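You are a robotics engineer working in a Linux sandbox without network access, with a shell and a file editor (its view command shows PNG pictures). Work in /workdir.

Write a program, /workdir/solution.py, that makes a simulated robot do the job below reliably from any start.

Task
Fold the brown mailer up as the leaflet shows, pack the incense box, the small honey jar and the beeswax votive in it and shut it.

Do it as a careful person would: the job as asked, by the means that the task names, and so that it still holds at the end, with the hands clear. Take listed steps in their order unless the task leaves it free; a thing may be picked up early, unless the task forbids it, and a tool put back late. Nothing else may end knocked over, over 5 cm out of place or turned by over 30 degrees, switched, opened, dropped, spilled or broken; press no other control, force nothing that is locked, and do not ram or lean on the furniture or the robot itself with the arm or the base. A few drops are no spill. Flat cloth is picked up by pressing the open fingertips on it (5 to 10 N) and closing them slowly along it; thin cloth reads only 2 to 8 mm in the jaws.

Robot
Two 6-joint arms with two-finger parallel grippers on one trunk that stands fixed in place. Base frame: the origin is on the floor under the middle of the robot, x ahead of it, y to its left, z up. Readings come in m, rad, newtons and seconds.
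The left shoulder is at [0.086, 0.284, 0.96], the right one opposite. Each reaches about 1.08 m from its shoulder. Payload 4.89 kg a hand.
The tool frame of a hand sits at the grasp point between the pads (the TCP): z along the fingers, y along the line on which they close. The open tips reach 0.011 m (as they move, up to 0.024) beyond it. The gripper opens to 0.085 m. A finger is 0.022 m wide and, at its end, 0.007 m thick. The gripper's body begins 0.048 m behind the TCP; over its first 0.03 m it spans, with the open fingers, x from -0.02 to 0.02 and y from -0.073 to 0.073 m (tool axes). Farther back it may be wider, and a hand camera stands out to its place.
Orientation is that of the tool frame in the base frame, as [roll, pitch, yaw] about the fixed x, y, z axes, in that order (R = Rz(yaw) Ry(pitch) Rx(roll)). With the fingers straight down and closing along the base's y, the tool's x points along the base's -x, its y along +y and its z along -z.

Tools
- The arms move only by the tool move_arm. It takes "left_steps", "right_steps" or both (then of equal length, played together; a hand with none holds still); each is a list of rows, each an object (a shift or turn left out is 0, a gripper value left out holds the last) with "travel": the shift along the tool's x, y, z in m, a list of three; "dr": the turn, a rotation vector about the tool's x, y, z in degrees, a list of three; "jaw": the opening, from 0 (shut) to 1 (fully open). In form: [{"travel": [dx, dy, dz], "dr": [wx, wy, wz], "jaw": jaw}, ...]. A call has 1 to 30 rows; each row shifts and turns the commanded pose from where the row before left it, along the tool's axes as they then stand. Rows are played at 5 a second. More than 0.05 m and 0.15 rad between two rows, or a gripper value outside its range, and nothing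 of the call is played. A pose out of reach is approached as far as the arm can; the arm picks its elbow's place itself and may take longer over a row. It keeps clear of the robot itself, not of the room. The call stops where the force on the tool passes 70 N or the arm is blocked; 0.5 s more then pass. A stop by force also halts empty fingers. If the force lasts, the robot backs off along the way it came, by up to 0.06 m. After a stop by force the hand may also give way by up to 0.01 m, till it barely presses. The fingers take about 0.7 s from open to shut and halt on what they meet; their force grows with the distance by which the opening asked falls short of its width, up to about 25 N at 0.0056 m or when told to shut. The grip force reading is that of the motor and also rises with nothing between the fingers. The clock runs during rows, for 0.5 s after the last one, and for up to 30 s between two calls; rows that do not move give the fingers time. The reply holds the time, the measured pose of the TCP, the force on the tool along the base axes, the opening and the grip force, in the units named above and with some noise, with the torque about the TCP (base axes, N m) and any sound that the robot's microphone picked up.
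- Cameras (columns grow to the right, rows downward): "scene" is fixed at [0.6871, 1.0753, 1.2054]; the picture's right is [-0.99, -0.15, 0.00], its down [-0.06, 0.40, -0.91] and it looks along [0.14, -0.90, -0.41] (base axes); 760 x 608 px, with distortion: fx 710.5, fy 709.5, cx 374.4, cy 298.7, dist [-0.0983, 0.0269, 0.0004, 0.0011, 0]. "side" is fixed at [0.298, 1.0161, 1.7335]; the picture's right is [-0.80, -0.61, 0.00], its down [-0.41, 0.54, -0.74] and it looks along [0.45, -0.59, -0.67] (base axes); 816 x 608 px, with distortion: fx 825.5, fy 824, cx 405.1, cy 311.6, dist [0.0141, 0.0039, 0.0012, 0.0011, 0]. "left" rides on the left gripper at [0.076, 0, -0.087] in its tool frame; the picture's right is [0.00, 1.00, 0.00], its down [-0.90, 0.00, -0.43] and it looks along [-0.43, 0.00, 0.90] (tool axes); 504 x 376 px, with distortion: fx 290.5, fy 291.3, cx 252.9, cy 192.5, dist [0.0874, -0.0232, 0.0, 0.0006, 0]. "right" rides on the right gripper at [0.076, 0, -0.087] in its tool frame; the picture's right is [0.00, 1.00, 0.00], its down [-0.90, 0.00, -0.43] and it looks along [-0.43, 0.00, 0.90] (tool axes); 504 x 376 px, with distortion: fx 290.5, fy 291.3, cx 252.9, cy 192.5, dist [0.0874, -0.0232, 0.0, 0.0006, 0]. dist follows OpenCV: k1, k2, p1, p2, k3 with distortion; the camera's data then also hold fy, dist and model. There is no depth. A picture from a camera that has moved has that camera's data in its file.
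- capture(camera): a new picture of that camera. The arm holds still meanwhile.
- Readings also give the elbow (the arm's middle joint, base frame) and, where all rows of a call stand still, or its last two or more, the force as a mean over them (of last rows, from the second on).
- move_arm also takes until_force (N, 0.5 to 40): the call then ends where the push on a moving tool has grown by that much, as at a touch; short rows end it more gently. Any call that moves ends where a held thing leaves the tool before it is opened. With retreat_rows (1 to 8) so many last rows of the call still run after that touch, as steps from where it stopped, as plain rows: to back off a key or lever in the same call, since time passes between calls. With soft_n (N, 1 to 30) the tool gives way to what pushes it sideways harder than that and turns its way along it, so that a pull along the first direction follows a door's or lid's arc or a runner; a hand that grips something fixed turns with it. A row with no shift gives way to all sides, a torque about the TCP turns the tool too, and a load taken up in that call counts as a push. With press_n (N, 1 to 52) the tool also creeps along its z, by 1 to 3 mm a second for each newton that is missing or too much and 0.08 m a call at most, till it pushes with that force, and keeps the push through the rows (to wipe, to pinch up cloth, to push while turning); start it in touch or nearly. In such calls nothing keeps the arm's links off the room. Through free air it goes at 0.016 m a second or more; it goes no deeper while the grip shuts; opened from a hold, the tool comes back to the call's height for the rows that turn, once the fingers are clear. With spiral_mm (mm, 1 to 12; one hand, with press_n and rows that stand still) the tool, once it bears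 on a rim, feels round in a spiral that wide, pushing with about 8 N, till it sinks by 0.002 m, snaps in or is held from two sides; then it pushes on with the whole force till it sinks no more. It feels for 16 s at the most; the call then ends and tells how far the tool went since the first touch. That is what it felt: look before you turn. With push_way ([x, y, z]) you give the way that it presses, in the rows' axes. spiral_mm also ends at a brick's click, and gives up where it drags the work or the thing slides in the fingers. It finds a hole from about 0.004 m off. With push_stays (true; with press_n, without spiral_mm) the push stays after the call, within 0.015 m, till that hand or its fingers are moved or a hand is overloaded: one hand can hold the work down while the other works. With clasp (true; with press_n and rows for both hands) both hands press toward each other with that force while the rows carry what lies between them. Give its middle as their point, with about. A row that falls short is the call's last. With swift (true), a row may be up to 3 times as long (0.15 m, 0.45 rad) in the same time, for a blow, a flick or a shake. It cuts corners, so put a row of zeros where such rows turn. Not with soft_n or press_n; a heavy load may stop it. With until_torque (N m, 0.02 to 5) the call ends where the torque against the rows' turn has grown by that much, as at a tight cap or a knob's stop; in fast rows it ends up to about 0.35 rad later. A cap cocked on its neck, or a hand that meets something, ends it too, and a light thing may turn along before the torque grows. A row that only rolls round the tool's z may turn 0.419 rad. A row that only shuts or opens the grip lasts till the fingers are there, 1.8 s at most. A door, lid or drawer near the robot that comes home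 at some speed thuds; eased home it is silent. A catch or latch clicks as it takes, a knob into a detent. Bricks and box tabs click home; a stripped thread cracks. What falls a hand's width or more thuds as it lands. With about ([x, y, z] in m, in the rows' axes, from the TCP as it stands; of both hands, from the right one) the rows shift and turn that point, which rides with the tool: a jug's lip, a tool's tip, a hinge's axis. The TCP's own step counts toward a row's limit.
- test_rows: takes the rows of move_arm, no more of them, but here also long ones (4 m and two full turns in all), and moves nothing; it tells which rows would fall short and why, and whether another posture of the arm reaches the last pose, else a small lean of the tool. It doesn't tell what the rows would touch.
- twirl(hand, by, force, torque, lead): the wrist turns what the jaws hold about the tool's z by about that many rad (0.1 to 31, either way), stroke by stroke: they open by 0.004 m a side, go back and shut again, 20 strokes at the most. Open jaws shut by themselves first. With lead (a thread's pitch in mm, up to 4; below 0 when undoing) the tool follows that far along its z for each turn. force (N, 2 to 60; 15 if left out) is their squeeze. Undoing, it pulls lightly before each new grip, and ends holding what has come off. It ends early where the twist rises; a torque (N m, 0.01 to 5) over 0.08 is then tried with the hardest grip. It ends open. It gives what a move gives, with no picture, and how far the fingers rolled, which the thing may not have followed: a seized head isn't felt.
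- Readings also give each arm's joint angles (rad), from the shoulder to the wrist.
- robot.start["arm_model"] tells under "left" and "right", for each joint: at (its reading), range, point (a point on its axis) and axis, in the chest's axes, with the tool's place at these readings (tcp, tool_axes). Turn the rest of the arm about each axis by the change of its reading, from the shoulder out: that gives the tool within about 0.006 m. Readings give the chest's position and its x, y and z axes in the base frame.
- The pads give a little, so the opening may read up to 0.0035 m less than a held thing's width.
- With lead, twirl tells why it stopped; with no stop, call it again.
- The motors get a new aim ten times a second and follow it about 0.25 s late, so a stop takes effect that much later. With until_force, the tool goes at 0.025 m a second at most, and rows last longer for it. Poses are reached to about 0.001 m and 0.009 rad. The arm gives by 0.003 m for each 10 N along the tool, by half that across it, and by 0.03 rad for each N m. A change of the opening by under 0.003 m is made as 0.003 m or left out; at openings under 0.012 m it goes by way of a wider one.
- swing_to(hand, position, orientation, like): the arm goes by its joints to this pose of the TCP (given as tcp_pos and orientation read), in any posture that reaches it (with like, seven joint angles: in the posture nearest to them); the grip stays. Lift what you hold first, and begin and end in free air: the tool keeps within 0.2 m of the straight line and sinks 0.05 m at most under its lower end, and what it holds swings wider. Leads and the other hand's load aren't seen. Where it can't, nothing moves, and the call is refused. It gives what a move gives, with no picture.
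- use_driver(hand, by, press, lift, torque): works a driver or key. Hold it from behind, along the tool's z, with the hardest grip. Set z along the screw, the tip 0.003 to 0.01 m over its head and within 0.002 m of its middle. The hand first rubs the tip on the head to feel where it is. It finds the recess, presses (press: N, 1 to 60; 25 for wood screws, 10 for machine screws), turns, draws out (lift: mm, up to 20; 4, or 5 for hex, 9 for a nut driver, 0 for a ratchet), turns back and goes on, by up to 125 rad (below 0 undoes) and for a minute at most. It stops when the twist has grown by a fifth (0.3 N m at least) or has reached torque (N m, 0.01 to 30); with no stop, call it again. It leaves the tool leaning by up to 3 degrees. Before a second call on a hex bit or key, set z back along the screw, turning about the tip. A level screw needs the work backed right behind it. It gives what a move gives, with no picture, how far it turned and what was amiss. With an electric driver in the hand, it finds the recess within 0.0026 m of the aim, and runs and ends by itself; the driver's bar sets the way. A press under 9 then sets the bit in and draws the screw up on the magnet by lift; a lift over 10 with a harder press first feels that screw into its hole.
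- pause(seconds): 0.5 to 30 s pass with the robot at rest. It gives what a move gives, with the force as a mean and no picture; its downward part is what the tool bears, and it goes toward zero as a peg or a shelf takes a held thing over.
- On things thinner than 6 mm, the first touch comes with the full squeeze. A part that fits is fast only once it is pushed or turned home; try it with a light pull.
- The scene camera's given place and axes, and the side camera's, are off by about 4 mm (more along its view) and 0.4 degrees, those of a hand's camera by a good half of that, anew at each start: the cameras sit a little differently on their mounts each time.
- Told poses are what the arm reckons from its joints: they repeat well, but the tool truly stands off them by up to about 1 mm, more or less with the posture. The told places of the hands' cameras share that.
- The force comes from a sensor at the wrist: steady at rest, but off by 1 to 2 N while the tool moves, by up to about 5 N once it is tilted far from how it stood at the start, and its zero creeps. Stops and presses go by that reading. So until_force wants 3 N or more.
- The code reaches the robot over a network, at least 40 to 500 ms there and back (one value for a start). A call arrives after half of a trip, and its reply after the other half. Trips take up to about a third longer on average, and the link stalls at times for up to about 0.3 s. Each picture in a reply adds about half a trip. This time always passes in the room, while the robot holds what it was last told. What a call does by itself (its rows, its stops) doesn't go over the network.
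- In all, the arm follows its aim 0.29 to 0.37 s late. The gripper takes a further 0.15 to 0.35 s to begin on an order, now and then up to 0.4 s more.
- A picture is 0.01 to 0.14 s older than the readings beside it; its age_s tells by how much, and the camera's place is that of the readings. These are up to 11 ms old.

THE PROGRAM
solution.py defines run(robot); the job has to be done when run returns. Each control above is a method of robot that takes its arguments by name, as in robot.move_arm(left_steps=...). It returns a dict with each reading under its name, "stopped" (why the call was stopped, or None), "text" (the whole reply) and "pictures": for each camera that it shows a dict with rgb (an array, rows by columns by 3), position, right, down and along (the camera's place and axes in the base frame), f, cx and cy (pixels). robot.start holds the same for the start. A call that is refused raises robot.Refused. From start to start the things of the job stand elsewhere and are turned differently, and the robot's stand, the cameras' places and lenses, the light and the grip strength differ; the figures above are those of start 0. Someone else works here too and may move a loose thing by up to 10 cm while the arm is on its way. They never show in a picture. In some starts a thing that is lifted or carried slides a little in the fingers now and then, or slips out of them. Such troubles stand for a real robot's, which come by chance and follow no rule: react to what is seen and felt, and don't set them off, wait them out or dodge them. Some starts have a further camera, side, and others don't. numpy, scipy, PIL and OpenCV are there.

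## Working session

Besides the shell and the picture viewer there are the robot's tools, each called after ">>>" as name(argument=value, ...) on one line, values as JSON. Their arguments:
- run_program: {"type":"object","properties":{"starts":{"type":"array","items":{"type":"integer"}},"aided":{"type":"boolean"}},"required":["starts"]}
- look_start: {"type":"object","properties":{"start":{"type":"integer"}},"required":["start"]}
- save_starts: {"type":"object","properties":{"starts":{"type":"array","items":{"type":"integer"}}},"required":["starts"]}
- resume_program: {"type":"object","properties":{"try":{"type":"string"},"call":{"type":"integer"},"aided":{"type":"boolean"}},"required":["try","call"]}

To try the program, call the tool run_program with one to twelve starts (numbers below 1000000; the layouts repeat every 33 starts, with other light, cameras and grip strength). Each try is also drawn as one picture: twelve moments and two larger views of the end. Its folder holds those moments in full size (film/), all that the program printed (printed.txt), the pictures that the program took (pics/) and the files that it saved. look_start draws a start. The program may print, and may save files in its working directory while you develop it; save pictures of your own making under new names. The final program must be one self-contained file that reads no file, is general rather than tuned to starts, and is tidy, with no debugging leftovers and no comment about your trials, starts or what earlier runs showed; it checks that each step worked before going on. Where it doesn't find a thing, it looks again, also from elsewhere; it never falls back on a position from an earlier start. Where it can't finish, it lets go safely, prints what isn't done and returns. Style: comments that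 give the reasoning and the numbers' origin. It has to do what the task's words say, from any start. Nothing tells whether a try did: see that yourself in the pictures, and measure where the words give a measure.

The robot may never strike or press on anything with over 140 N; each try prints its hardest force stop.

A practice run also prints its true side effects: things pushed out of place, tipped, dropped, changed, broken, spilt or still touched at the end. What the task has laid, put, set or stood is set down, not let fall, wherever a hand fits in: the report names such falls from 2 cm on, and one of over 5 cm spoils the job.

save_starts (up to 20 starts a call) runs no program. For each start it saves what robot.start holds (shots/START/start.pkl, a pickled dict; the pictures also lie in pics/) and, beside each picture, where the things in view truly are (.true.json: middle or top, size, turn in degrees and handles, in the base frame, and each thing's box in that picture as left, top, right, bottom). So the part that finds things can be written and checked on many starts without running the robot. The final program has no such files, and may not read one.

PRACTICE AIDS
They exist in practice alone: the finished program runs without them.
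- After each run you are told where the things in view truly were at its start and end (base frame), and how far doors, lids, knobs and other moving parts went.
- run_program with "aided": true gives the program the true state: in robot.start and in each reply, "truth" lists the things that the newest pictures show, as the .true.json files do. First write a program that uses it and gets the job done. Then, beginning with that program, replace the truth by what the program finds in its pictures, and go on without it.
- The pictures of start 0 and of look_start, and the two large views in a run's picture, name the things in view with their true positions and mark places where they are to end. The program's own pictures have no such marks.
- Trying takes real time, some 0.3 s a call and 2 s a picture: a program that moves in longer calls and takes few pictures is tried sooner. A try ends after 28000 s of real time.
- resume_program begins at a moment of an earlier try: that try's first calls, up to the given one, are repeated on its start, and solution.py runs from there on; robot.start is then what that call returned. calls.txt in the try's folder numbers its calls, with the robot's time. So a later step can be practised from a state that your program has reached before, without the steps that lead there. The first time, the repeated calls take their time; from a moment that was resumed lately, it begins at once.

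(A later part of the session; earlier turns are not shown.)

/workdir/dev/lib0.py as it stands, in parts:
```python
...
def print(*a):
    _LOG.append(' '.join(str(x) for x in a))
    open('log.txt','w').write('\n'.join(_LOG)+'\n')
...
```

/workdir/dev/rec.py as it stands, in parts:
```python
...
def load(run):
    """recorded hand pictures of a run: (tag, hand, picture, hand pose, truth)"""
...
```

```bash
cd /workdir && cat dev/see.py
```

```text
# ---------------------------------------------------------------- seeing
def _pick(image, uv, outside=0):
    """The picture's values at the nearest pixels."""
    u, v = np.rint(uv[..., 0]).astype(int), np.rint(uv[..., 1]).astype(int)
    inside = (u >= 0) & (u < image.shape[1]) & (v >= 0) & (v < image.shape[0])
    return np.where(inside, image[v.clip(0, image.shape[0] - 1), u.clip(0, image.shape[1] - 1)], outside)


def _chroma(rgb):
    """Brightness, and red and blue against green, all as logarithms: shade changes the first alone."""
    log = np.log(cv2.GaussianBlur(rgb.astype(np.float32), (0, 0), 0.6) + 4)
    return np.dstack([log[..., 1], log[..., 0] - log[..., 1], log[..., 2] - log[..., 1]])


class Camera:
    """What is learnt about one camera: how it sits on its mount (mm and degrees) and how it renders the table."""

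    def __init__(self):
        self.mount = np.zeros(6)
        self.table_colour = None


class View:
    def __init__(self, picture, camera, hand=None):
        self.camera, self.rgb = camera, picture["rgb"]
        self.position = np.array(picture["position"]) * 1000
        self.axes = Rot.from_matrix(np.column_stack([picture[k] for k in ("right", "down", "along")])).as_matrix()
        self.focal = np.array([picture["f"], picture.get("fy", picture["f"])])
        self.centre = np.array([picture["cx"], picture["cy"]])
        self.dist = picture.get("dist", np.zeros(5))
        self.chroma = _chroma(self.rgb)
        self.free = np.ones(self.rgb.shape[:2], np.uint8)
        if hand is not None:
            self._mask_fingers(*hand)
        if camera.table_colour is None:
            camera.table_colour = self._commonest_colour()
        self._classify(camera.table_colour)

    def project(self, points, mount=None):
        mount = self.camera.mount if mount is None else mount
        q = ((points - self.position) @ self.axes - mount[:3]) @ Rot.from_rotvec(mount[3:], degrees=True).as_matrix()
        # Points far outside the picture are drawn in to where the lens model still holds.
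        xy = q[..., :2] / np.maximum(q[..., 2], np.hypot(q[..., 0], q[..., 1]) / 1.3 + 1e-9)[..., None]
        x, y = xy[..., 0], xy[..., 1]
        k1, k2, p1, p2, k3 = self.dist
        r2 = x * x + y * y
        s = 1 + r2 * (k1 + r2 * (k2 + r2 * k3))
        return np.stack([x * s + 2 * p1 * x * y + p2 * (r2 + 2 * x * x),
                         y * s + p1 * (r2 + 2 * y * y) + 2 * p2 * x * y], -1) * self.focal + self.centre

    def _mask_fingers(self, p, R, gap):
        t, g = tip_reach(gap), gap / 2
        for s in (-1, 1):
            for sections in (((13, g - 2, g + 12, t + 2), (13, g - 2, g + 17, t - 38)),
                             ((13, g - 2, g + 17, t - 34), (21, g - 2, g + 34, t - 45), (20, g / 2, 74, -62))):
                corners = [(sx * x, s * y, z) for x, y0, y1, z in sections for sx in (-1, 1) for y in (y0, y1)]
                uv = self.project(np.array(corners) @ R.T + p, np.zeros(6))
                cv2.fillConvexPoly(self.free, cv2.convexHull(np.rint(uv).astype(np.int32)), 0)
        self.free = cv2.erode(self.free, np.ones((7, 7), np.uint8))

    def _commonest_colour(self):
        """The table fills the space before the robot, and of what lies there the brown card alone is about as large."""
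        uv = self.project(grid(np.arange(620, 1000, 5), np.arange(-300, 300, 5), USUAL_TABLE))
        uv = np.rint(uv[_pick(self.free, uv) > 0]).astype(int)
        colours = self.chroma[uv[:, 1], uv[:, 0]]
        colours = colours[(colours[:, 0] > np.log(40)) & (colours[:, 1] - colours[:, 2] < 0.15)]
        if len(colours) < 100:
            raise Trouble("no table is in view")
        alike = np.linalg.norm(colours[::20, None, 1:] - colours[:, 1:], axis=2) < 0.06
        return np.median(colours[alike[alike.sum(1).argmax()]], 0)

    def _classify(self, colour):
        off = self.chroma - colour
        like = (off[..., 0] > -0.8) & (abs(off[..., 1]) < 0.2) & (abs(off[..., 2]) < 0.09) & (self.free > 0)
        # Sheen and shade drift over the table, so each pixel is compared with the table round it.
        weight = cv2.GaussianBlur(like.astype(np.float32), (0, 0), 18)[..., None]
        near = off - cv2.GaussianBlur(off * like[..., None], (0, 0), 18) / (weight + 0.01)
        dark, red, blue = np.minimum(near[..., 0], 0), near[..., 1], near[..., 2]
        self.strange = np.sqrt((dark / 0.75) ** 2 + (red / np.where(red > 0, 0.24, 0.45)) ** 2 + (blue / 0.12) ** 2) - 1
        self.table = (self.strange < 0) & (self.free > 0)
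        # Against the table, brown card has more red and less blue; the floor boards are redder still.
        self.card = (red > 0.35) & (blue < -0.15) & (abs(red + blue - 0.25) < 0.19) & (self.free > 0)
        self.warmth, self.hue = red - blue - 0.42, near

    def on_card(self, mask):
        """The same view with the card inside that mask counted as bare background, like the table."""
        view, (bright, red, blue) = copy(self), self.hue.transpose(2, 0, 1)
        usual = np.median(np.append((red + blue)[mask & self.card], 0.25))
        foreign = 4 * np.maximum.reduce([usual - 0.11 + 0.07 * np.minimum(bright, 0) - red - blue, 0.36 - red, bright - 0.45])
        view.strange = np.where(mask, np.minimum(self.strange, foreign), self.strange).astype(np.float32)
        view.table = (view.strange < 0) & (self.free > 0)
        return view


def carve(views, points, thing):
    """For each point: -1 if any view shows the table through it, else +1 if one shows `thing(view)` there, else 0."""
    empty, filled = np.zeros((2, *points.shape[:-1]), bool)
    for view in views:
        uv = view.project(points)
        empty |= _pick(view.table, uv, False)
        filled |= _pick(thing(view), uv, False)
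    return np.where(empty, -1, filled).astype(np.float32)


def grid(xs, ys, z):
    return np.stack(np.meshgrid(xs, ys, [z], indexing="ij"), -1)[:, :, 0]


def _subdivided(outline, step=10.0):
    outline = np.array(outline, float)
    return np.vstack([np.linspace(a, b, int(np.ceil(np.linalg.norm(b - a) / step)), endpoint=False)
                      for a, b in zip(outline, np.roll(outline, -1, 0))])


def _prism(outline, low, high):
    return np.array([np.column_stack([outline, np.full(len(outline), z)]) for z in (low, high)])


SLABS = {name: _prism(_subdivided(panel[3]), -CARD / 2, CARD / 2) for name, panel in PANELS.items()}


def mailer_shape(state):
    """The mailer as prisms in the base frame; state holds x, y, z, yaw and the folds' angles."""
    place = Place(state["x"], state["y"], state["yaw"], state["z"])
    return [place.at(SLABS[name] @ R.T + t) for name, (R, t) in panel_frames(state).items()]


def silhouette(view, prisms, scale=1):
    mask = np.zeros(np.multiply(view.free.shape, scale), np.uint8)
    for prism in prisms:
        low, high = np.rint(((view.project(prism) + 0.5) * scale - 0.5) * 16).astype(np.int32)
        for face in (low, high):
            cv2.fillPoly(mask, [face], 1, shift=4)
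        for quad in np.stack([low, high, np.roll(high, 1, 0), np.roll(low, 1, 0)], 1):
            cv2.fillConvexPoly(mask, quad, 1, shift=4)
    return mask


def _edge_samples(prisms):
    """Points along the prisms' edges, each as two corners' numbers and the share of the second."""
    rows, first = [], 0
    for prism in prisms:
        n, i = prism.shape[1], np.arange(prism.shape[1])
        for face in (first, first + n):
            rows += [np.column_stack([face + i, face + (i + 1) % n, np.full(n, k)]) for k in (0.25, 0.75)]
        if (height := np.linalg.norm(prism[1, 0] - prism[0, 0])) > 10:
            rows += [np.column_stack([first + i, first + n + i, np.full(n, k)]) for k in np.arange(3, height - 2, 4) / height]
        first += 2 * n
    rows = np.vstack(rows)
    return rows[:, 0].astype(int), rows[:, 1].astype(int), rows[:, 2:]


def _corners(prisms):
    return np.vstack([prism.reshape(-1, 3) for prism in prisms])


def _find_edges(view, prisms, samples, reach, signed, telling):
    """Look across the silhouette for the step from the thing to the table.

    Gives the samples' numbers, the outward normals and the steps' places in the picture, and how many samples could
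    have had a step: those that have a pixel of `telling` outside them.
    """
    a, b, k = samples
    uv = view.project(_corners(prisms))
    at, along = uv[a] * (1 - k) + uv[b] * k, uv[b] - uv[a]
    length = np.linalg.norm(along, axis=1, keepdims=True)
    normal = along[:, ::-1] * [1, -1] / (length + 1e-9)
    mask = silhouette(view, prisms, 3)

    def covered(by):
        return _pick(mask, (at + normal * by + 0.5) * 3 - 0.5, 1) > 0
    normal *= np.where(covered(0.9), -1, 1)[:, None]
    chosen = np.flatnonzero(~covered(0.9) & ~covered(2.5) & ~covered(4) & covered(-1) & covered(-2) & (length[:, 0] > 1.5))
    if not len(chosen):
        return chosen, np.zeros((0, 2)), np.zeros((0, 2)), 0
    offsets = np.arange(-reach - 3, reach + 3.1, 0.5)
    line = at[chosen, None] + normal[chosen, None] * offsets[:, None]
    value = cv2.remap(signed, *line.astype(np.float32).transpose(2, 0, 1), cv2.INTER_LINEAR)
    table, free = _pick(view.table, line, False), _pick(view.free, line) > 0
    i = np.arange(6, len(offsets) - 7)
    step = ((value[:, i] > 0) & (value[:, i + 1] <= 0) & (value[:, i - 2] > 0) & (value[:, i - 5] > 0)
            & table[:, i + 5] & table[:, i + 7] & free[:, i - 6] & free[:, i + 7])
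    best = i[np.argmin(np.where(step, abs(offsets[i]), np.inf), 1)]
    rows, found = np.arange(len(chosen)), step.any(1)
    inner, outer = value[rows, best], value[rows, best + 1]
    offset = offsets[best] + 0.5 * inner / np.where(found, inner - outer, 1)
    could = found | (free.all(1) & _pick(telling, line[:, -1], False))
    return chosen[found], normal[chosen][found], (at[chosen] + normal[chosen] * offset[:, None])[found], int(could.sum())


def fit(views, shape, state, spread, maps, calibrate=False, reaches=(12, 8, 5, 3, 3)):
    """Move the entries of `state` that `spread` names until the shape's silhouettes lie on those in the views.

    `spread` tells how far each may be off and `signed(view)` is positive on the thing. With `calibrate` the cameras'
    mounts are fitted too. Gives the new state, the number of edge points that agree with it, and their share.
    """
    names, state = list(spread), dict(state)
    cameras = list({id(v.camera): v.camera for v in views}.values()) if calibrate else []
    # The last unknown is how far blur moves all edges outward, in pixels.
    sigma = np.r_[list(spread.values()), np.tile(MOUNT_SPREAD, len(cameras)), 0.3]
    first = np.r_[[state.setdefault(n, 0.0) for n in names], np.ravel([c.mount for c in cameras]), 0.0]
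    x, samples = first.copy(), _edge_samples(shape(state))

    def apply(x):
        state.update(zip(names, x))
        for camera, mount in zip(cameras, x[len(names):-1].reshape(-1, 6)):
            camera.mount = mount
        return shape(state)

    def residuals(x, edges):
        corners, (a, b, k) = _corners(apply(x)), samples
        return np.concatenate([((view.project(corners[a[i]] * (1 - k[i]) + corners[b[i]] * k[i]) - seen) * normal).sum(1)
                               for view, (i, normal, seen, _) in zip(views, edges)]) + x[-1]

    for reach in reaches:
        prisms = apply(x)
        edges = [_find_edges(view, prisms, samples, reach, *maps(view)) for view in views]
        r = residuals(x, edges)
        slope = np.column_stack([(residuals(x + d, edges) - r) * 100 for d in np.diag(sigma) / 100])
        u = np.zeros(len(x))
        for _ in range(8):
            # Neighbouring points err alike, so each counts as if it were good to 1.5 pixels only.
            weighted = slope.T / (1.5 ** 2 * (1 + ((r + slope @ u) / (reach / 5)) ** 2))
            u = -np.linalg.solve(weighted @ slope + np.eye(len(x)), weighted @ r + (x - first) / sigma)
        x = x + u * sigma
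    agree = int((abs(residuals(x, edges)) < 1.2).sum())
    return state, agree, agree / max(sum(e[3] for e in edges), 1)


def card_maps(view):
    return view.warmth, view.table | view.card


MOUNT_SPREAD = (2.0, 2.0, 3.0, 0.25, 0.25, 0.25)
USUAL_TABLE = 750.0


def search_mailer(views, state, yaws, xs, ys):
    """The place, on a grid and among those yaws, at which the mailer best fills what may be card."""
    inner = []
    for name, (R, t) in panel_frames(state).items():
        outline = np.array(PANELS[name][3], np.float32)
        spots = grid(*(np.arange(a + 4, b, 8) for a, b in zip(outline.min(0), outline.max(0))), 0).reshape(-1, 3)
        inner.append(spots[[cv2.pointPolygonTest(outline, tuple(p[:2]), False) > 0 for p in spots]] @ R.T + t)
    inner, cell = np.vstack(inner), xs[1] - xs[0]
    half, layers = int(300 / cell), np.rint(inner[:, 2] / 25).astype(int)
    wide = [np.arange(-half, len(v) + half) * cell + v[0] for v in (xs, ys)]
    maps = {n: carve(views, grid(*wide, state["z"] + max(25 * n, 2)), lambda v: v.card) for n in set(layers)}
    best = (-np.inf,)
    for yaw in yaws:
        cells = np.rint((inner @ rot(Z, yaw).T)[:, :2] / cell).astype(int) + half
        stamps = {n: np.zeros((2 * half + 1,) * 2, np.float32) for n in maps}
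        for n, stamp in stamps.items():
            np.add.at(stamp, tuple(cells[layers == n].T), 1 / len(inner))
        # A band of bare table is wanted round the whole, or any wide brown surface would do.
        shadow = cv2.dilate((sum(stamps.values()) > 0).astype(np.uint8), np.ones((3, 3), np.uint8))
        band = cv2.dilate(shadow, np.ones((5, 5), np.uint8)) - shadow
        stamps[0] -= band * np.float32(0.5 / band.sum())
        score = sum(cv2.matchTemplate(maps[n], stamps[n], cv2.TM_CCORR) for n in maps)
        i, j = np.unravel_index(score.argmax(), score.shape)
        best = max(best, (score[i, j], xs[i], ys[j], yaw))
    return {**state, **dict(zip(("x", "y", "yaw"), best[1:]))}, best[0]


def mismatch(views, state):
    """The pixels in which the mailer's silhouettes and the pictures contradict each other."""
    count = 0
    for view in views:
        mask = silhouette(view, mailer_shape(state)) > 0
        count += (mask & view.table).sum() + (~mask & view.card).sum() + 0.3 * (mask & ~view.card & (view.free > 0)).sum()
    return count


def locate_mailer(views, state, loose, choices):
    """The mailer's state as the views show it, starting from what it should be; None if they don't show it.

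    `loose` tells how far each fold may have moved; `choices` lists the angles that some may have, the likeliest last.
    """
    state = {**state, **{name: angles[-1] for name, angles in choices.items()}}
    spread = {"x": 15, "y": 15, "yaw": 5, **loose, **dict.fromkeys(choices, 12)}
    # The top of the upright lid is so near the cameras that a few degrees of lean move it by many pixels.
    leans = (0, -8, 8) if "back wall" in spread else (0,)
    good, enough = (0.8, 0.65) if views[0].camera.mount.any() else (0.6, 0.45)
    fits = []
    for anew in (False, True):
        if anew:
            near = [np.arange(-180, 181, 6) + state[k] for k in "xy"]
            state, _ = search_mailer(views, state, state["yaw"] + np.arange(-60, 61, 4), *near)
        for name, angles in choices.items():
            state = min(({**state, name: f} for f in angles), key=lambda s: mismatch(views, s) + 150 * (s[name] != angles[-1]))
        starts = [{**state, "back wall": state["back wall"] + lean} if lean else state for lean in leans]
        fits += [fit(views, mailer_shape, start, spread, card_maps, reaches=wide + (12, 8, 5, 3, 3))
                 for start in starts for wide in ((), (45, 30, 20))]
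        found, agree, share = max(fits, key=lambda f: f[1] * f[2])
        if DEBUG and share < good: DEBUG(f"   fit {agree} {share:.2f}")
        if share > good:
            break
    return found if agree > 80 and share > enough else None


def table_edge(views, z):
    """The x of the table's near edge, which runs along y."""
    xs, steps = np.arange(450, 760, 1.0), []
    for view in views:
        uv = view.project(grid(xs, view.position[1] + np.arange(-300, 300, 5), z))
        table, bare = _pick(view.table, uv, False), _pick((view.free > 0) & ~view.table & ~view.card, uv, False)
        for on, off in zip(table.T, bare.T):
            i = np.argmax(np.convolve(on, np.ones(20), "valid") > 19)
            if i > 10 and off[i - 10:i - 3].all():
                steps.append(xs[i])
    return float(np.median(steps)) if len(steps) > 20 else None


def _circle(diameter):
    return [heading(a)[:2] * diameter / 2 for a in range(0, 360, 15)]


INCENSE, JAR, VOTIVE = "incense box", "honey jar", "votive"
# name: (outline, height, width in the jaws)
GOODS = {INCENSE: (_subdivided([(35, 21), (-35, 21), (-35, -21), (35, -21)], 8), 26.0, 42.0),
         VOTIVE: (_circle(42), 33.0, 42.0),
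         JAR: (_circle(46), 38.0, 46.0)}


def good_shape(name):
    prism = _prism(GOODS[name][0], 0, GOODS[name][1])
    return lambda s: [Place(s["x"], s["y"], s["yaw"], s["z"]).at(prism)]


def apart(a, b):
    return np.hypot(a["x"] - b["x"], a["y"] - b["y"])


def colour_match(name, views, prisms):
    """The share of the pixels in a silhouette that have that thing's colours."""
    hue = np.vstack([v.hue[(cv2.erode(silhouette(v, prisms), np.ones((3, 3), np.uint8)) & v.free) > 0] for v in views])
    if len(hue) < 30:
        return 0.0
    bright, red, blue = hue.T
    wax = (blue < -0.6) & (red + 0.65 * blue < 0.12) & (bright > -0.45)
    warm, green = red - blue > 0.75, (red < 0.3) & (blue < -0.06)
    return {INCENSE: min(2 * green.mean(), 1), VOTIVE: min(1.3 * wax.mean(), 1), JAR: min(1.3 * (warm & ~wax).mean(), 1)}[name]


def _patches(views, hidden, xs, ys, z):
    """Places on that grid that all views show as solid, with bare background round them, the best first."""
    cell = xs[1] - xs[0]
    solid = carve(views, grid(xs, ys, z + 16), lambda v: ~v.table & ~hidden[v] & (v.free > 0))
    radius = np.linalg.norm(grid(*[np.arange(-(62 // cell), 62 // cell + 1) * cell] * 2, 0), axis=2)
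    disc, ring = radius < 19, (radius > 42) & (radius < 62)
    inner, outer, middle = (cv2.filter2D(solid, -1, k / k.sum()) for k in (disc, ring, np.exp(-(radius / 22) ** 2)))
    score = np.where(inner > 0.6, inner - outer + 0.3 * middle / max(middle.max(), 0.1), 0)
    for _ in range(10):
        i, j = np.unravel_index(score.argmax(), score.shape)
        if score[i, j] < 1.0:
            return
        score[np.hypot(*np.meshgrid(xs - xs[i], ys - ys[j], indexing="ij")) < 40] = 0
        yield {"x": xs[i], "y": ys[j], "z": z}


def _guesses(views, hidden, patch):
    """(merit, name, state) for each of the goods that the patch may be: how well outline and colours agree."""
    for name in GOODS:
        shape, spread = good_shape(name), {"x": 10, "y": 10, **({"yaw": 30} if name == INCENSE else {})}
        for yaw in (0, 45, 90, 135) if name == INCENSE else (0,):
            state = {**patch, "yaw": yaw}
            if colour_match(name, views, shape(state)) > 0.3:
                state, agree, share = fit(views, shape, state, spread, lambda v: (v.strange, ~hidden[v]), reaches=(12, 9, 6, 4, 3))
                yield share * colour_match(name, views, shape(state)) * (agree > 20), name, state


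def find_goods(views, mailer, known, xs, ys):
    """The goods that stand within that grid, on the table or on the mailer; a known one's spot isn't given to another."""
    card = {v: cv2.dilate(silhouette(v, mailer_shape(mailer)), np.ones((5, 5), np.uint8)) > 0 for v in views}
    guesses = [g for patch in _patches(views, card, xs, ys, mailer["z"]) for g in _guesses(views, card, patch) if g[0] > 0.3]
    # Against the brown card the amber jar shows only part of its outline, so less agreement has to do there.
    nothing = {v.on_card(mask): np.zeros_like(mask) for v, mask in card.items()}
    for patch in _patches(list(nothing), nothing, xs, ys, mailer["z"] + CARD):
        if all(_pick(mask, v.project(np.array([patch[k] for k in "xyz"])), True) for v, mask in card.items()):
            guesses += [g for g in _guesses(list(nothing), nothing, patch) if g[0] > 0.2]
    found = {}
    for merit, name, state in sorted(guesses, key=lambda g: -g[0]):
        others = [*found.values(), *(s for n, s in known.items() if n != name)]
        if name not in found and all(apart(state, s) > 25 for s in others):
            found[name] = {**state, "merit": merit}
    return found


DEBUG = False
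```

```bash
cd /workdir && cat dev/poses.py dev/dbg.py
```

```text
# ---------------------------------------------------------------- poses of the hands, in the mailer's frame
DOWN, ACROSS = aim(-Z, Y), aim(-Z, -Y)
LID_CREASE = np.array([0, HALF_WIDTH, WALL + CARD / 2])


def leaning(toward, degrees, roll=0.0):
    """A hand that points down, its back end leant toward a level direction; unrolled, its camera is on that side."""
    axis = np.cross(Z, toward)
    return rot(axis, degrees) @ aim(-Z, -axis) @ rot(Z, roll)


def mirror(s, poses):
    """Poses for the mailer's +x side, taken to the side s."""
    flip = np.array([s, 1.0, 1.0])
    return [(p * flip, R * flip[:, None] * [1, s, 1], *gap) for p, R, *gap in poses]


def under_edge(fold, length, slope, x, bite=13.0):
    """The knot at which a panel's free edge lies on the fingers' upper side, `bite` from their tips."""
    d = slope - fold
    return fold, length - bite * cosd(d) + 11 * sind(d), CARD / 2 + bite * sind(d) + 11 * cosd(d), slope, x


def on_wall(fold, x, radius=54.0):
    slope = min(88.0, fold - 35.0)
    return fold, radius - 11 * sind(fold - slope), CARD / 2 + 10.5 * cosd(fold - slope), slope, x


def sweep(end, knots, step=7.0):
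    """Poses of shut fingers that push the back (end = 1) or front (end = -1) wall round its crease.

    Each knot holds the wall's angle, the tips' distance from the crease along the wall and off its mid-plane, the
    slope of the hand, counted like the angle, and the tips' x.
    """
    hinge, flat, axis, poses = np.array([0, end * HALF_WIDTH, CARD / 2]), end * Y, end * X, []
    for a, b in zip(knots, knots[1:]):
        count = int(np.ceil(max(abs(b[0] - a[0]) / step, 1)))
        for fold, radius, off, slope, x in np.linspace(a, b, count + 1)[int(bool(poses)):]:
            R = aim(-(rot(axis, slope) @ flat), axis)
            poses.append((hinge + X * x + rot(axis, fold) @ (flat * radius - Z * off) - R[:, 2] * tip_reach(0), R, 0.0))
    return poses


def ear_pose(end, fold):
    """Shut fingers low on the back (end = 1) or front (end = -1) ear."""
    k = (fold + 15) / 163
    R = leaning(heading(45 - 90 * k), 38, 45) if end > 0 else leaning(heading(70 * k - 70), 38, 90)
    along, out = heading(-end * fold), heading(end * (90 - fold))
    return touching(np.array([EAR_HINGE, end * HALF_WIDTH, 14]) + along * 38 + out * CARD / 2, R, -out), R, 0.0


def on_inner_wall(outer, top, distance):
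    """A point on the inner wall's outside, that far from its crease, and the normal there."""
    R, t = panel_frames({"right outer wall": outer, "right wall top": top / 2, "right inner wall": top / 2})["right inner wall"]
    return R @ [HALF_LENGTH + WALL + WALL_TOP + distance, 0, -CARD / 2] + t, -R[:, 2]


FINGERS = np.array([[sx * x, sy * y, -back] for back in range(0, 38, 2) for sx in (-1, 1) for sy in (-1, 1)
                    for x, y in ((11, 7), (7.5, 13 if back > 7 else 7))])


def side_pose(outer, top):
    """Shut fingers that come from the front, under the inner wall's edge at first and then on its face."""
    fold = outer + top
    point, out = on_inner_wall(outer, top, 42)
    R = leaning(heading(np.interp(fold, [15, 90], [-90, -55])), np.interp(fold, [15, 90, 195], [48, 55, 25]))
    inward = Y * np.interp(fold, [15, 90], [-46, -30])
    points = FINGERS @ R.T + inward
    lead = np.max(points[points[:, 1] > -49] @ -out)
    return point + inward + out * lead - R[:, 2] * tip_reach(0), R, 0.0


def roll_pose(outer, top, astride):
    """Open fingers, one on the inner wall, set as they must be to have the other on the outer wall at top = astride."""
    down = np.interp(astride, [110, 150], [37, 47])
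    across = np.array([HALF_LENGTH + CARD / 2 + 1, 0, WALL + CARD / 2 - down]) - on_inner_wall(90, astride, down)[0]
    gap = np.linalg.norm(across)
    R = aim(np.cross(-across, Y), -across) @ rot(Y, -12)
    return on_inner_wall(outer, top, down)[0] + across / 2 - R[:, 2] * tip_reach(gap), R, gap


def flap_crease(lid):
    return LID_CREASE + rot(X, lid) @ Z * LID


def flap_pose(lid, flap, tips, x, gap=0.0):
    """Fingers on both faces of the tuck flap, their tips that far short of its crease."""
    turn = rot(X, lid + flap)
    return flap_crease(lid) + X * x + turn @ Z * (tips + tip_reach(CARD)), turn @ ACROSS, gap


def wing_pose(fold):
    """Shut fingers on the outside of the upright lid's wing."""
    R = leaning(heading(25 - 75 * fold / 165), 50, 90)
    along, out = heading(-fold), heading(90 - fold)
    return touching(LID_CREASE + X * WING_HINGE + Z * 58 + along * 40 + out * CARD / 2, R, -out), R, 0.0


def wall_top_pose():
    """Spread fingertips on the outer edge of the side wall's top, where the lid and its wing pass them by."""
    R = leaning(X, 20)
    return np.array([HALF_LENGTH + 4.5, 0, WALL + CARD - 1]) - R[:, 2] * tip_reach(70), R, 70.0


def behind_pose(lid, on_lid, gap, lean):
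    """Open fingers, leaning that much toward the front, the rear tip on the lid's outside."""
    R = rot(X, lean) @ ACROSS
    return flap_crease(lid) + rot(X, lid) @ [0, CARD / 2, -on_lid] + R @ [0, gap / 2, -tip_reach(gap)], R, gap


def astride_pose(lid, flap, on_lid, on_flap):
    """Open fingers over the flap's crease, one tip on the lid and one on the flap, each that far from the crease."""
    rear = flap_crease(lid) + rot(X, lid) @ [0, CARD / 2, -on_lid]
    front = flap_crease(lid) + rot(X, lid + flap) @ [0, CARD / 2, on_flap]
    gap = np.linalg.norm(front - rear)
    R = aim(np.cross(X, front - rear), front - rear)
    return (rear + front) / 2 - R[:, 2] * tip_reach(gap), R, gap


GRIP_HEIGHT = {INCENSE: 17.0, VOTIVE: 22.0, JAR: 29.0}


def grasp_pose(name, foot, toward, lean, width):
    """The hand on a thing that stands at `foot`, its back end leant toward that heading."""
    R = leaning(heading(toward), lean)
    return foot + Z * GRIP_HEIGHT[name] + R[:, 2] * (8 - tip_reach(width)), R


@cache
def hand_outline(gap):
    """Points along the edges of the fingers, the knuckles, the body and the camera, in the tool frame."""
    t, g = tip_reach(gap), gap / 2
    lines = [[(s * 11, g, t), (s * 11, g + 7, t), (s * 8, g + 13, t - 8), (s * 8, g + 13, t - 35), (s * 14, g + 30, t - 43),
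              (s * 14, 70, -80), (s * 28, 28, -100), (s * 28, 28, -200)] for s in (-1, 1)]
    lines += [[(-39, 0, -200), (-55, 20, -122), (-55, 20, -85), (66, 16, -84), (99, 16, -84), (99, 16, -116), (39, 0, -200)]]
    half = np.vstack([np.linspace(a, b, 2 + int(np.linalg.norm(np.subtract(b, a)) / 7)) for line in lines for a, b in zip(line, line[1:])])
    return np.vstack([half, half * [1, -1, 1]])


def distance_to_path(points, path):
    """How far level points lie from a chain of straight pieces."""
    points, path = np.asarray(points, float)[..., None, :2], np.asarray(path, float)[:, :2]
    along = path[1:] - path[:-1]
    share = (((points - path[:-1]) * along).sum(-1) / ((along ** 2).sum(-1) + 1e-9)).clip(0, 1)
    return np.linalg.norm(points - path[:-1] - share[..., None] * along, axis=-1).min(-1)


# ---------------------------------------------------------------- practice only
import traceback, pickle
np.set_printoptions(precision=1, suppress=True, linewidth=200)
_LOG = []; _REC = []; KNOWN = {}; TRUE = {}
def log(*a):
    _LOG.append(' '.join(str(x) for x in a))
    open('log.txt', 'w').write('\n'.join(_LOG) + '\n')
DEBUG = log
def _note(self, stopped):
    extra = [l for l in self.read['text'].split('\n') if not l.startswith(('clock', 'left_', 'right_', 'chest', 'left joints', 'right joints', 'stops so', 'stopped'))]
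    if extra: log('   text:', self.read['clock'], extra)
    if stopped and 'as much as was asked' not in stopped: log('   STOP:', self.read['clock'], stopped.replace('; the commanded pose is now the measured one', ''), [f.name for f in traceback.extract_stack()[-6:-2]])
Arms.note = _note
class Counted:
    def __init__(s, r, n=0): s.r = r; s.n = n; s.start = r.start; s.Refused = r.Refused; s.job = None
    def __getattr__(s, k):
        f = getattr(s.r, k)
        def g(**kw):
            s.n += 1; o = f(**kw)
            TRUE.update({t['name'].replace('brown mailer ', ''): t for t in o.get('truth', [])})
            if k == 'capture' and s.job and kw['camera'] in HANDS:
                h = kw['camera']; pic = dict(o['pictures'][h]); pic.pop('rgb'); a = s.job.arms
                if 'truth' in o: a.read['truth'] = o['truth']
                _REC.append((s.n, h, pic, (*a.pose(h), a.opening(h)), dict(TRUE), dict(s.job.mailer), s.job.cameras[h].mount.copy()))
                pickle.dump(_REC, open('rec.pkl', 'wb'))
            return o
        return g
def things(a): return {t['name'].replace('brown mailer ', ''): t for t in a.read.get('truth', [])}
def short(n): return n.replace('left ', 'L').replace('right ', 'R').replace(' wall', '').replace('lid ', '').replace('front ear', 'fe').replace('back ear', 'be').replace('wall ', '').replace('tuck ', '')
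def true_angles(T):
    A = {n: t['now'] for n, t in T.items() if 'now' in t}
    m = T.get('brown mailer')
    if m:
        for n, t in T.items():
            if n.endswith(' ear'):
                w = n.split()[1] + ' wall'; ax = np.array(t['axis']) @ rot(Z, m['yaw'])
                if abs(ax[2]) > 0.05: ax = ax * np.sign(ax[2]); A.setdefault(w, np.degrees(np.arctan2(ax[2], ax[1] * (1 if w[0] == 'b' else -1))))
    return A
_SHOWN = {}
def _jnote(self, tag, *hands):
    a = self.arms; T = things(a); m = TRUE.get('brown mailer'); A = true_angles(T); KNOWN.update(A); M = self.mailer
    s = f"{tag} #{a.robot.n} t={a.read['clock']:.0f} "
    if tag.startswith(('look', 'found', 'calib')):
        s += f"({M['x']:.0f},{M['y']:.0f},{M['yaw']:.0f}) "
        if m: s += f"err({M['x'] - m['centre'][0] * 1000:.1f},{M['y'] - m['centre'][1] * 1000:.1f},{wrap(M['yaw'] - m['yaw']):.1f}) "
        if not tag.startswith('look'): s += f"z={M['z']:.1f} edge={self.edge:.0f} " + ' '.join(str(c.mount) for c in self.cameras.values())
        s += ' '.join(f"{short(n)}={M[n]:.0f}/{KNOWN.get(n, 0):.0f}" for n in PANELS if n in M and (abs(M[n] - KNOWN.get(n, 0)) > 4 or abs(_SHOWN.get(n, 0) - KNOWN.get(n, 0)) > 3))
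        _SHOWN.update(KNOWN)
    else:
        if m and (np.hypot(M['x'] - m['centre'][0] * 1000, M['y'] - m['centre'][1] * 1000) > 2.5 or m['tilt']): s += f"box off({m['centre'][0] * 1000 - M['x']:.0f},{m['centre'][1] * 1000 - M['y']:.0f},{wrap(m['yaw'] - M['yaw']):.0f}) tilt {m['tilt']} "
        s += ' '.join(f"{short(n)}={v:.0f}" for n, v in sorted(A.items()) if abs(v - _SHOWN.get(n, 0)) >= 3)
    for n, t in TRUE.items():
        for g in GOODS:
            if g in n and m:
                c = np.array(t['centre']) * 1000
                if tag.startswith('look') and g in _DROPPED and (t['tilt'] or np.abs(_SHOWN.get(g + 'w', 0) - c).max() > 3):
                    s += f" TRUE {g[:3]} {Place(m['centre'][0] * 1000, m['centre'][1] * 1000, m['yaw']).local(c).round()} yaw {wrap(t['yaw'] - m['yaw']):.0f} tilt {t['tilt']}"; _SHOWN[g + 'w'] = c
                if g in self.goods and (tag.startswith(('found', 'refound', 'slip')) or tag.startswith(f'close look at {g}')):
                    e = np.array([self.goods[g]['x'], self.goods[g]['y']]) - c[:2]
                    if np.hypot(*e) > 4 or g in tag or t['tilt']: s += f" {g[:3]} err{e} tilt {t['tilt']}"
                if g in self.goods and 'x' in M and self.in_tray(g) and tag.startswith(('refound', 'pushed')):
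                    l = Place(m['centre'][0] * 1000, m['centre'][1] * 1000, m['yaw']).local(c).round()
                    if np.abs(_SHOWN.get(g, 0) - l).max() > 2: s += f" {g[:3]} in{l} yaw {wrap(t['yaw'] - m['yaw']):.0f} tilt {t['tilt']}"; _SHOWN[g] = l
    for h in hands: s += f" | {h[0]} F{a.force(h).round().astype(int)} e{(a.pose(h)[0] - a.goal[h][0]).round().astype(int)} g{a.opening(h):.1f}"
    log(s)
Job.note = _jnote
def _checked_travel(self, *args, _t=Job.travel, **kw):
    a = self.arms; job = self
    def move(paths, **o):
        rows = a.rows(paths, 25, 8); worst = (99,)
        for i in range(len(next(iter(rows.values())))):
            W = {}
            for h in HANDS:
                p, R, g = rows[h][i] if h in rows else (*a.goal[h], a.gap[h])
                tips, rest = coarse(g); A = arm_pts(h, p, R); W[h] = {'h': np.vstack([tips, rest])[::2] @ R.T + p, **({'arm': A[::2]} if A is not None else {})}
                if h in rows and 1 < i < len(rows[h]) - 1 and 'x' in job.mailer and p[2] < 1010:
                    for k, d in {**card_clear(W[h], job.place, job.mailer, 8), **table_clear(W[h], job.edge or 598, 4)}.items(): worst = min(worst, (round(d), h, i, len(rows[h]), k))
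            d = hands_clear(*W.values())
            if d < 25: worst = min(worst, (round(d - 17), 'hands-17', i))
        if worst[0] < 3: log('   CLOSE', worst, [f.name for f in traceback.extract_stack()[-6:-3]])
        del a.move
        return a.move(paths, **o)
    a.move = move
    return _t(self, *args, **kw)
CHECK = False; INJECT = 0; _DROPPED = {}
def _carry(self, name, plan, way, toward, _c=Job.carry):
    a = self.arms; rng = np.random.default_rng(int(a.read['clock'] * 1000))
    if _DROPPED.get(name, 0) < INJECT and len(way) > 3:
        _DROPPED[name] = _DROPPED.get(name, 0) + 1
        def move(paths, **o):
            del a.move
            hand, path = next(iter(paths.items()))
            rows = a.rows({hand: path + [(path[-1][0] - Z * 30, path[-1][1])]}, 15)[hand]
            high = [i for i, r in enumerate(rows) if r[0][2] > self.table + 70]; k = rng.choice(high)
            a.move({hand: rows[k::-2][::-1]}, step=31); p, R, g = rows[k]
            log(f'   INJECT drop {name} at {self.place.local(p).round()}')
            a.move({hand: [(p, R, a.opening(hand) + 3.5)] * 4 + [(p, R, g)] * 2})
            raise Slip('injected')
        a.move = move
    return _c(self, name, plan, way, toward)
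Job.carry = _carry
def save_state(j, name):
    return dict(step=name, call=j.robot.n, mailer=dict(j.mailer), goods={k: dict(v) for k, v in j.goods.items()}, edge=j.edge, lane=j.lane, locked=list(j.locked),
                cams={h: (c.mount.tolist(), c.table_colour.tolist()) for h, c in j.cameras.items()}, gap=dict(j.arms.gap))
def restore(j, st):
    j.mailer, j.goods, j.edge, j.lane = st['mailer'], st['goods'], st['edge'], st['lane']; j.robot.n = st['call']; j.locked = set(st.get('locked', []))
    for h, (m, c) in st['cams'].items(): j.cameras[h].mount, j.cameras[h].table_colour = np.array(m), np.array(c, np.float32)
RESUME = None; UNTIL = None
def run(robot):
    import json
    try:
        r = Counted(robot); j = r.job = Job(r); saved = []
        if CHECK: Job.travel = _checked_travel
        steps = j.steps()
        if RESUME: restore(j, RESUME); steps = steps[[n for n, _ in steps].index(RESUME['step']):]
        for name, step in steps:
            if 'x' in j.mailer: saved.append(save_state(j, name)); json.dump(saved, open('states.json', 'w'), default=float)
            if name == UNTIL: break
            log(f'=== {name} #{r.n}')
            step()
        log('=== END')
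    except Exception:
        log(traceback.format_exc()[-900:])
```

```bash
cd /workdir && grep -h "gripped incense" runs/049*/log.txt | cut -c1-160; echo; cat runs/049_start66/log.txt | cut -c1-220 | head -50; ls runs/049_start66
```

```text
gripped incense box #15 t=30 box off(-3,-2,0) tilt 0  | r F[0 0 0] e[0 0 0] g38.1
gripped incense box #36 t=69 box off(-4,-1,1) tilt 0  | r F[0 0 0] e[-1  0  1] g37.5
gripped incense box #57 t=106 box off(-4,-1,0) tilt 0  | r F[1 0 1] e[-1  0  0] g38.1
gripped incense box #78 t=144 box off(-4,-1,1) tilt 0  | r F[0 0 0] e[-1  0  0] g38.1
gripped incense box #99 t=182 box off(-4,-1,1) tilt 0  | r F[0 0 0] e[-1  0  1] g37.5
gripped incense box #120 t=220 box off(-4,-1,1) tilt 0  | r F[0 1 1] e[-2  1  1] g38.1
gripped incense box #141 t=258 box off(-3,-1,0) tilt 0  | r F[0 0 1] e[-2  1  1] g38.1
gripped incense box #162 t=295 box off(-4,-1,1) tilt 0  | r F[0 1 0] e[-2  1  1] g38.1
gripped incense box #183 t=333 box off(-4,-1,1) tilt 0  | r F[0 0 3] e[-2  1  1] g38.1
gripped incense box #204 t=371 box off(-3,-1,0) tilt 0  | r F[1 0 2] e[-2  1  1] g37.5
gripped incense box #225 t=409 box off(-4,-1,1) tilt 0  | r F[0 1 0] e[-3  0  1] g38.1
gripped incense box #246 t=446 box off(-4,-1,1) tilt 0  | r F[0 0 0] e[-2  1  1] g37.5
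gripped incense box #15 t=27 box off(1,4,-0) tilt 0  | r F[-2  0  2] e[-1  0 -1] g40.7
gripped incense box #231 t=479  | r F[0 1 1] e[0 0 0] g40.7
gripped incense box #15 t=26  | r F[1 0 2] e[0 0 0] g68.8
gripped incense box #238 t=502  | r F[0 0 1] e[ 1  2 -1] g41.2
gripped incense box #15 t=29  | r F[0 0 1] e[0 0 0] g41.1
gripped incense box #234 t=526  | r F[-2  0  1] e[ 0 -1  0] g41.1
gripped incense box #15 t=26  | r F[ 0 -1  1] e[0 0 0] g41.1
gripped incense box #240 t=486  | r F[-1  0 -1] e[0 0 0] g41.1
gripped incense box #23 t=36 box off(1,3,0) tilt 0  | r F[1 0 2] e[ 0 -1  1] g41.0
gripped incense box #253 t=508  | r F[-1  0  2] e[ 0 -1 -1] g41.0
gripped incense box #15 t=27  | r F[-1  0  1] e[0 0 1] g40.9
gripped incense box #240 t=532  | r F[0 0 1] e[-3 -6  0] g40.9
gripped incense box #15 t=26 box off(3,1,0) tilt 0  | r F[0 0 1] e[0 0 0] g41.2
gripped incense box #240 t=506  | r F[0 0 1] e[1 1 0] g41.2
gripped incense box #15 t=26  | r F[1 0 0] e[0 1 1] g41.2
gripped incense box #235 t=489  | r F[0 1 1] e[0 0 0] g40.9
gripped incense box #15 t=28  | r F[0 0 1] e[1 0 1] g40.0
gripped incense box #256 t=572  | r F[-1  0  0] e[-3 -2  1] g40.0

=== find #0
found 0.74 #8 t=10 (767,173,-115) err(2.7,1.5,-0.1) z=736.5 edge=598 [0. 0. 0. 0. 0. 0.] [0. 0. 0. 0. 0. 0.] inc err[ 4.6 -0.1] tilt 0 hon err[2.5 5.4] tilt 0 vot err[3.6 5.9] tilt 0
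=== clear #8
park incense box Grasp(hand='right', toward=np.float64(148.26104255422342), lean=10, width=42.0, gap=70.0) at [ 698.  -240.   736.5] #8 t=10 box off(-3,-2,0) tilt 0 
close look at incense box 0.88 #12 t=22 box off(-3,-2,0) tilt 0  inc err[ 2.8 -3.1] tilt 0
gripped incense box #15 t=30 box off(-3,-2,0) tilt 0  | r F[0 0 0] e[0 0 0] g38.1
retry after: the incense box didn't come between the fingers #16 t=33 box off(-3,-2,0) tilt 0 
look #21 t=39 (768,172,-116) err(3.8,0.6,-0.5) 
refound incense box 0.73 #21 t=39 box off(-4,-1,1) tilt 0  inc err[ 4.1 -2.4] tilt 0 hon err[2.5 5.4] tilt 0 vot err[3.6 5.9] tilt 0
park incense box Grasp(hand='right', toward=np.float64(147.3576967822384), lean=10, width=42.0, gap=70.0) at [ 698.  -240.   736.5] #29 t=51 box off(-4,-1,1) tilt 0 
close look at incense box 0.71 #33 t=61 box off(-4,-1,1) tilt 0  inc err[ 2.3 -2.6] tilt 0
   text: 68.6 ['heard: crack']
gripped incense box #36 t=69 box off(-4,-1,1) tilt 0  | r F[0 0 0] e[-1  0  1] g37.5
retry after: the incense box didn't come between the fingers #37 t=71 box off(-4,-1,1) tilt 0 
look #42 t=77 (768,172,-115) err(3.8,0.7,-0.5) 
refound incense box 0.73 #42 t=77 box off(-4,-1,0) tilt 0  inc err[ 3.5 -2.9] tilt 0 hon err[2.5 5.4] tilt 0 vot err[3.6 5.9] tilt 0
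park incense box Grasp(hand='right', toward=np.float64(147.73587830674796), lean=10, width=42.0, gap=70.0) at [ 698.  -240.   736.5] #50 t=88 box off(-4,-1,0) tilt 0 
close look at incense box 0.83 #54 t=98 box off(-4,-1,0) tilt 0  inc err[ 3.9 -4.9] tilt 0
gripped incense box #57 t=106 box off(-4,-1,0) tilt 0  | r F[1 0 1] e[-1  0  0] g38.1
retry after: the incense box didn't come between the fingers #58 t=109 box off(-4,-1,0) tilt 0 
look #63 t=115 (768,172,-116) err(3.7,0.8,-0.5) 
refound incense box 0.80 #63 t=115 box off(-4,-1,1) tilt 0  inc err[ 4.  -2.1] tilt 0 hon err[2.5 5.4] tilt 0 vot err[3.6 5.9] tilt 0
park incense box Grasp(hand='right', toward=np.float64(145.51665019028707), lean=10, width=42.0, gap=70.0) at [ 698.  -240.   736.5] #71 t=126 box off(-4,-1,1) tilt 0 
close look at incense box 0.84 #75 t=136 box off(-4,-1,1) tilt 0  inc err[ 5.1 -4.6] tilt 0
gripped incense box #78 t=144 box off(-4,-1,1) tilt 0  | r F[0 0 0] e[-1  0  0] g38.1
retry after: the incense box didn't come between the fingers #79 t=146 box off(-4,-1,1) tilt 0 
look #84 t=153 (768,172,-116) err(4.0,0.8,-0.5) 
refound incense box 0.71 #84 t=153 box off(-4,-1,1) tilt 0  inc err[ 4.3 -2.9] tilt 0 hon err[2.5 5.4] tilt 0 vot err[3.6 5.9] tilt 0
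park incense box Grasp(hand='right', toward=np.float64(146.02315386180373), lean=10, width=42.0, gap=70.0) at [ 698.  -240.   736.5] #92 t=164 box off(-4,-1,1) tilt 0 
close look at incense box 0.85 #96 t=174 box off(-4,-1,1) tilt 0  inc err[ 5.  -5.1] tilt 0
gripped incense box #99 t=182 box off(-4,-1,1) tilt 0  | r F[0 0 0] e[-1  0  1] g37.5
retry after: the incense box didn't come between the fingers #100 t=184 box off(-4,-1,1) tilt 0 
look #105 t=191 (768,172,-116) err(3.8,0.6,-0.5) 
refound incense box 0.75 #105 t=191 box off(-4,-1,1) tilt 0  inc err[ 4.4 -2.1] tilt 0 hon err[2.5 5.4] tilt 0 vot err[3.6 5.9] tilt 0
park incense box Grasp(hand='right', toward=np.float64(145.37169451819585), lean=10, width=42.0, gap=70.0) at [ 698.  -240.   736.5] #113 t=202 box off(-4,-1,1) tilt 0 
close look at incense box 0.82 #117 t=212 box off(-4,-1,1) tilt 0  inc err[ 4.9 -4.3] tilt 0
gripped incense box #120 t=220 box off(-4,-1,1) tilt 0  | r F[0 1 1] e[-2  1  1] g38.1
retry after: the incense box didn't come between the fingers #121 t=222 box off(-4,-1,1) tilt 0 
look #126 t=229 (767,172,-115) err(3.4,0.8,-0.5) 
refound incense box 0.76 #126 t=229 box off(-3,-1,0) tilt 0  inc err[ 3.2 -2.6] tilt 0 hon err[2.5 5.4] tilt 0 vot err[3.6 5.9] tilt 0
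park incense box Grasp(hand='right', toward=np.float64(145.1919651399607), lean=10, width=42.0, gap=70.0) at [ 698.  -240.   736.5] #134 t=240 box off(-3,-1,0) tilt 0 
close look at incense box 0.81 #138 t=250 box off(-3,-1,0) tilt 0  inc err[ 4.2 -4.8] tilt 0
gripped incense box #141 t=258 box off(-3,-1,0) tilt 0  | r F[0 0 1] e[-2  1  1] g38.1
retry after: the incense box didn't come between the fingers #142 t=260 box off(-3,-1,0) tilt 0 
look #147 t=266 (768,172,-116) err(3.9,0.8,-0.5) 
refound incense box 0.74 #147 t=266 box off(-4,-1,1) tilt 0  inc err[ 3.8 -1.8] tilt 0 hon err[2.5 5.4] tilt 0 vot err[3.6 5.9] tilt 0
park incense box Grasp(hand='right', toward=np.float64(145.7486884653378), lean=10, width=42.0, gap=70.0) at [ 698.  -240.   736.5] #155 t=277 box off(-4,-1,1) tilt 0 
close look at incense box 0.82 #159 t=287 box off(-4,-1,1) tilt 0  inc err[ 4.4 -4.1] tilt 0
gripped incense box #162 t=295 box off(-4,-1,1) tilt 0  | r F[0 1 0] e[-2  1  1] g38.1
retry after: the incense box didn't come between the fingers #163 t=297 box off(-4,-1,1) tilt 0 
calls.txt
film
film.png
log.txt
pics
printed.txt
rec.pkl
solution.py
states.json
```

```bash
cd /workdir && cat runs/049_start66/printed.txt | head -30; sed -n 1,45p runs/049_start66/calls.txt | cut -c1-200
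```

```text
1 3.3 s move_arm
2 4.6 s move_arm
3 5.0 s capture
4 5.5 s capture
5 9.2 s move_arm
6 10.5 s move_arm
7 10.8 s capture
8 11.4 s capture
9 15.8 s move_arm
10 20.6 s move_arm
11 21.8 s move_arm
12 22.2 s capture
13 24.1 s move_arm
14 27.3 s move_arm
15 30.4 s move_arm
16 32.7 s move_arm
17 34.7 s move_arm
18 38.0 s move_arm
19 39.2 s move_arm
20 39.6 s capture
21 40.1 s capture
22 43.6 s move_arm
23 44.8 s move_arm
24 45.1 s capture
25 45.7 s capture
26 49.4 s move_arm
27 50.6 s move_arm
28 51.0 s capture
29 51.6 s capture
30 54.6 s move_arm
31 59.4 s move_arm
32 60.7 s move_arm
33 61.0 s capture
34 62.9 s move_arm
35 66.2 s move_arm
36 68.6 s move_arm
37 70.7 s move_arm
38 72.7 s move_arm
39 76.0 s move_arm
40 77.2 s move_arm
41 77.5 s capture
42 78.1 s capture
43 81.5 s move_arm
44 82.7 s move_arm
45 83.1 s capture
```

```bash
cd /workdir && python3 - <<'E'
import json,glob
for s in range(33):
    T={}
    for f in glob.glob(f'shots/{s}/**/*.true.json',recursive=True):
        d=json.load(open(f))
        for t in (d if isinstance(d,list) else d.get('things',d)):
            T[t['name']]=t
    print(s,[(n[:7],t.get('size')) for n,t in T.items() if any(k in n for k in('incense','honey','votive'))])
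E
grep -h "gripped incense" runs/04[0-8]*/log.txt | sed 's/.*g\([0-9.]*\)$/\1/' | sort -n | uniq -c; grep -l crack runs/*/log.txt
```

```text
0 [('incense', [0.07, 0.042, 0.026]), ('small h', [0.046, 0.046, 0.038]), ('beeswax', [0.042, 0.042, 0.033])]
1 [('incense', [0.07, 0.042, 0.026]), ('small h', [0.046, 0.046, 0.038]), ('beeswax', [0.042, 0.042, 0.033])]
2 [('incense', [0.07, 0.042, 0.026]), ('small h', [0.046, 0.046, 0.038]), ('beeswax', [0.042, 0.042, 0.033])]
3 [('incense', [0.07, 0.042, 0.026]), ('small h', [0.046, 0.046, 0.038]), ('beeswax', [0.042, 0.042, 0.033])]
4 [('incense', [0.07, 0.042, 0.026]), ('small h', [0.046, 0.046, 0.038]), ('beeswax', [0.042, 0.042, 0.033])]
5 [('incense', [0.07, 0.042, 0.026]), ('small h', [0.046, 0.046, 0.038]), ('beeswax', [0.042, 0.042, 0.033])]
6 [('incense', [0.07, 0.042, 0.026]), ('small h', [0.046, 0.046, 0.038]), ('beeswax', [0.042, 0.042, 0.033])]
7 [('incense', [0.07, 0.042, 0.026]), ('small h', [0.046, 0.046, 0.038]), ('beeswax', [0.042, 0.042, 0.033])]
8 [('incense', [0.07, 0.042, 0.026]), ('small h', [0.046, 0.046, 0.038]), ('beeswax', [0.042, 0.042, 0.033])]
9 [('incense', [0.07, 0.042, 0.026]), ('small h', [0.046, 0.046, 0.038]), ('beeswax', [0.042, 0.042, 0.033])]
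10 [('incense', [0.07, 0.042, 0.026]), ('small h', [0.046, 0.046, 0.038]), ('beeswax', [0.042, 0.042, 0.033])]
11 [('incense', [0.07, 0.042, 0.026]), ('small h', [0.046, 0.046, 0.038]), ('beeswax', [0.042, 0.042, 0.033])]
12 [('incense', [0.07, 0.042, 0.026]), ('small h', [0.046, 0.046, 0.038]), ('beeswax', [0.042, 0.042, 0.033])]
13 [('incense', [0.07, 0.042, 0.026]), ('small h', [0.046, 0.046, 0.038]), ('beeswax', [0.042, 0.042, 0.033])]
14 [('incense', [0.07, 0.042, 0.026]), ('small h', [0.046, 0.046, 0.038]), ('beeswax', [0.042, 0.042, 0.033])]
15 [('incense', [0.07, 0.042, 0.026]), ('small h', [0.046, 0.046, 0.038]), ('beeswax', [0.042, 0.042, 0.033])]
16 [('incense', [0.07, 0.042, 0.026]), ('small h', [0.046, 0.046, 0.038]), ('beeswax', [0.042, 0.042, 0.033])]
17 [('incense', [0.07, 0.042, 0.026]), ('small h', [0.046, 0.046, 0.038]), ('beeswax', [0.042, 0.042, 0.033])]
18 [('incense', [0.07, 0.042, 0.026]), ('small h', [0.046, 0.046, 0.038]), ('beeswax', [0.042, 0.042, 0.033])]
19 [('incense', [0.07, 0.042, 0.026]), ('small h', [0.046, 0.046, 0.038]), ('beeswax', [0.042, 0.042, 0.033])]
20 [('incense', [0.07, 0.042, 0.026]), ('small h', [0.046, 0.046, 0.038]), ('beeswax', [0.042, 0.042, 0.033])]
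21 [('incense', [0.07, 0.042, 0.026]), ('small h', [0.046, 0.046, 0.038]), ('beeswax', [0.042, 0.042, 0.033])]
22 [('incense', [0.07, 0.042, 0.026]), ('small h', [0.046, 0.046, 0.038]), ('beeswax', [0.042, 0.042, 0.033])]
23 [('incense', [0.07, 0.042, 0.026]), ('small h', [0.046, 0.046, 0.038]), ('beeswax', [0.042, 0.042, 0.033])]
24 [('incense', [0.07, 0.042, 0.026]), ('small h', [0.046, 0.046, 0.038]), ('beeswax', [0.042, 0.042, 0.033])]
25 [('incense', [0.07, 0.042, 0.026]), ('small h', [0.046, 0.046, 0.038]), ('beeswax', [0.042, 0.042, 0.033])]
26 [('incense', [0.07, 0.042, 0.026]), ('small h', [0.046, 0.046, 0.038]), ('beeswax', [0.042, 0.042, 0.033])]
27 [('incense', [0.07, 0.042, 0.026]), ('small h', [0.046, 0.046, 0.038]), ('beeswax', [0.042, 0.042, 0.033])]
28 [('incense', [0.07, 0.042, 0.026]), ('small h', [0.046, 0.046, 0.038]), ('beeswax', [0.042, 0.042, 0.033])]
29 [('incense', [0.07, 0.042, 0.026]), ('small h', [0.046, 0.046, 0.038]), ('beeswax', [0.042, 0.042, 0.033])]
30 [('incense', [0.07, 0.042, 0.026]), ('small h', [0.046, 0.046, 0.038]), ('beeswax', [0.042, 0.042, 0.033])]
31 [('incense', [0.07, 0.042, 0.026]), ('small h', [0.046, 0.046, 0.038]), ('beeswax', [0.042, 0.042, 0.033])]
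32 [('incense', [0.07, 0.042, 0.026]), ('small h', [0.046, 0.046, 0.038]), ('beeswax', [0.042, 0.042, 0.033])]
      1 35.1
      1 37.2
      1 37.3
      2 40.5
      1 40.8
      8 41.0
      6 41.1
     15 41.2
     14 41.3
      1 41.5
      5 41.6
      1 41.8
      1 68.4
      4 68.8
      1 69.2
      1 69.3
runs/049_start66/log.txt
```

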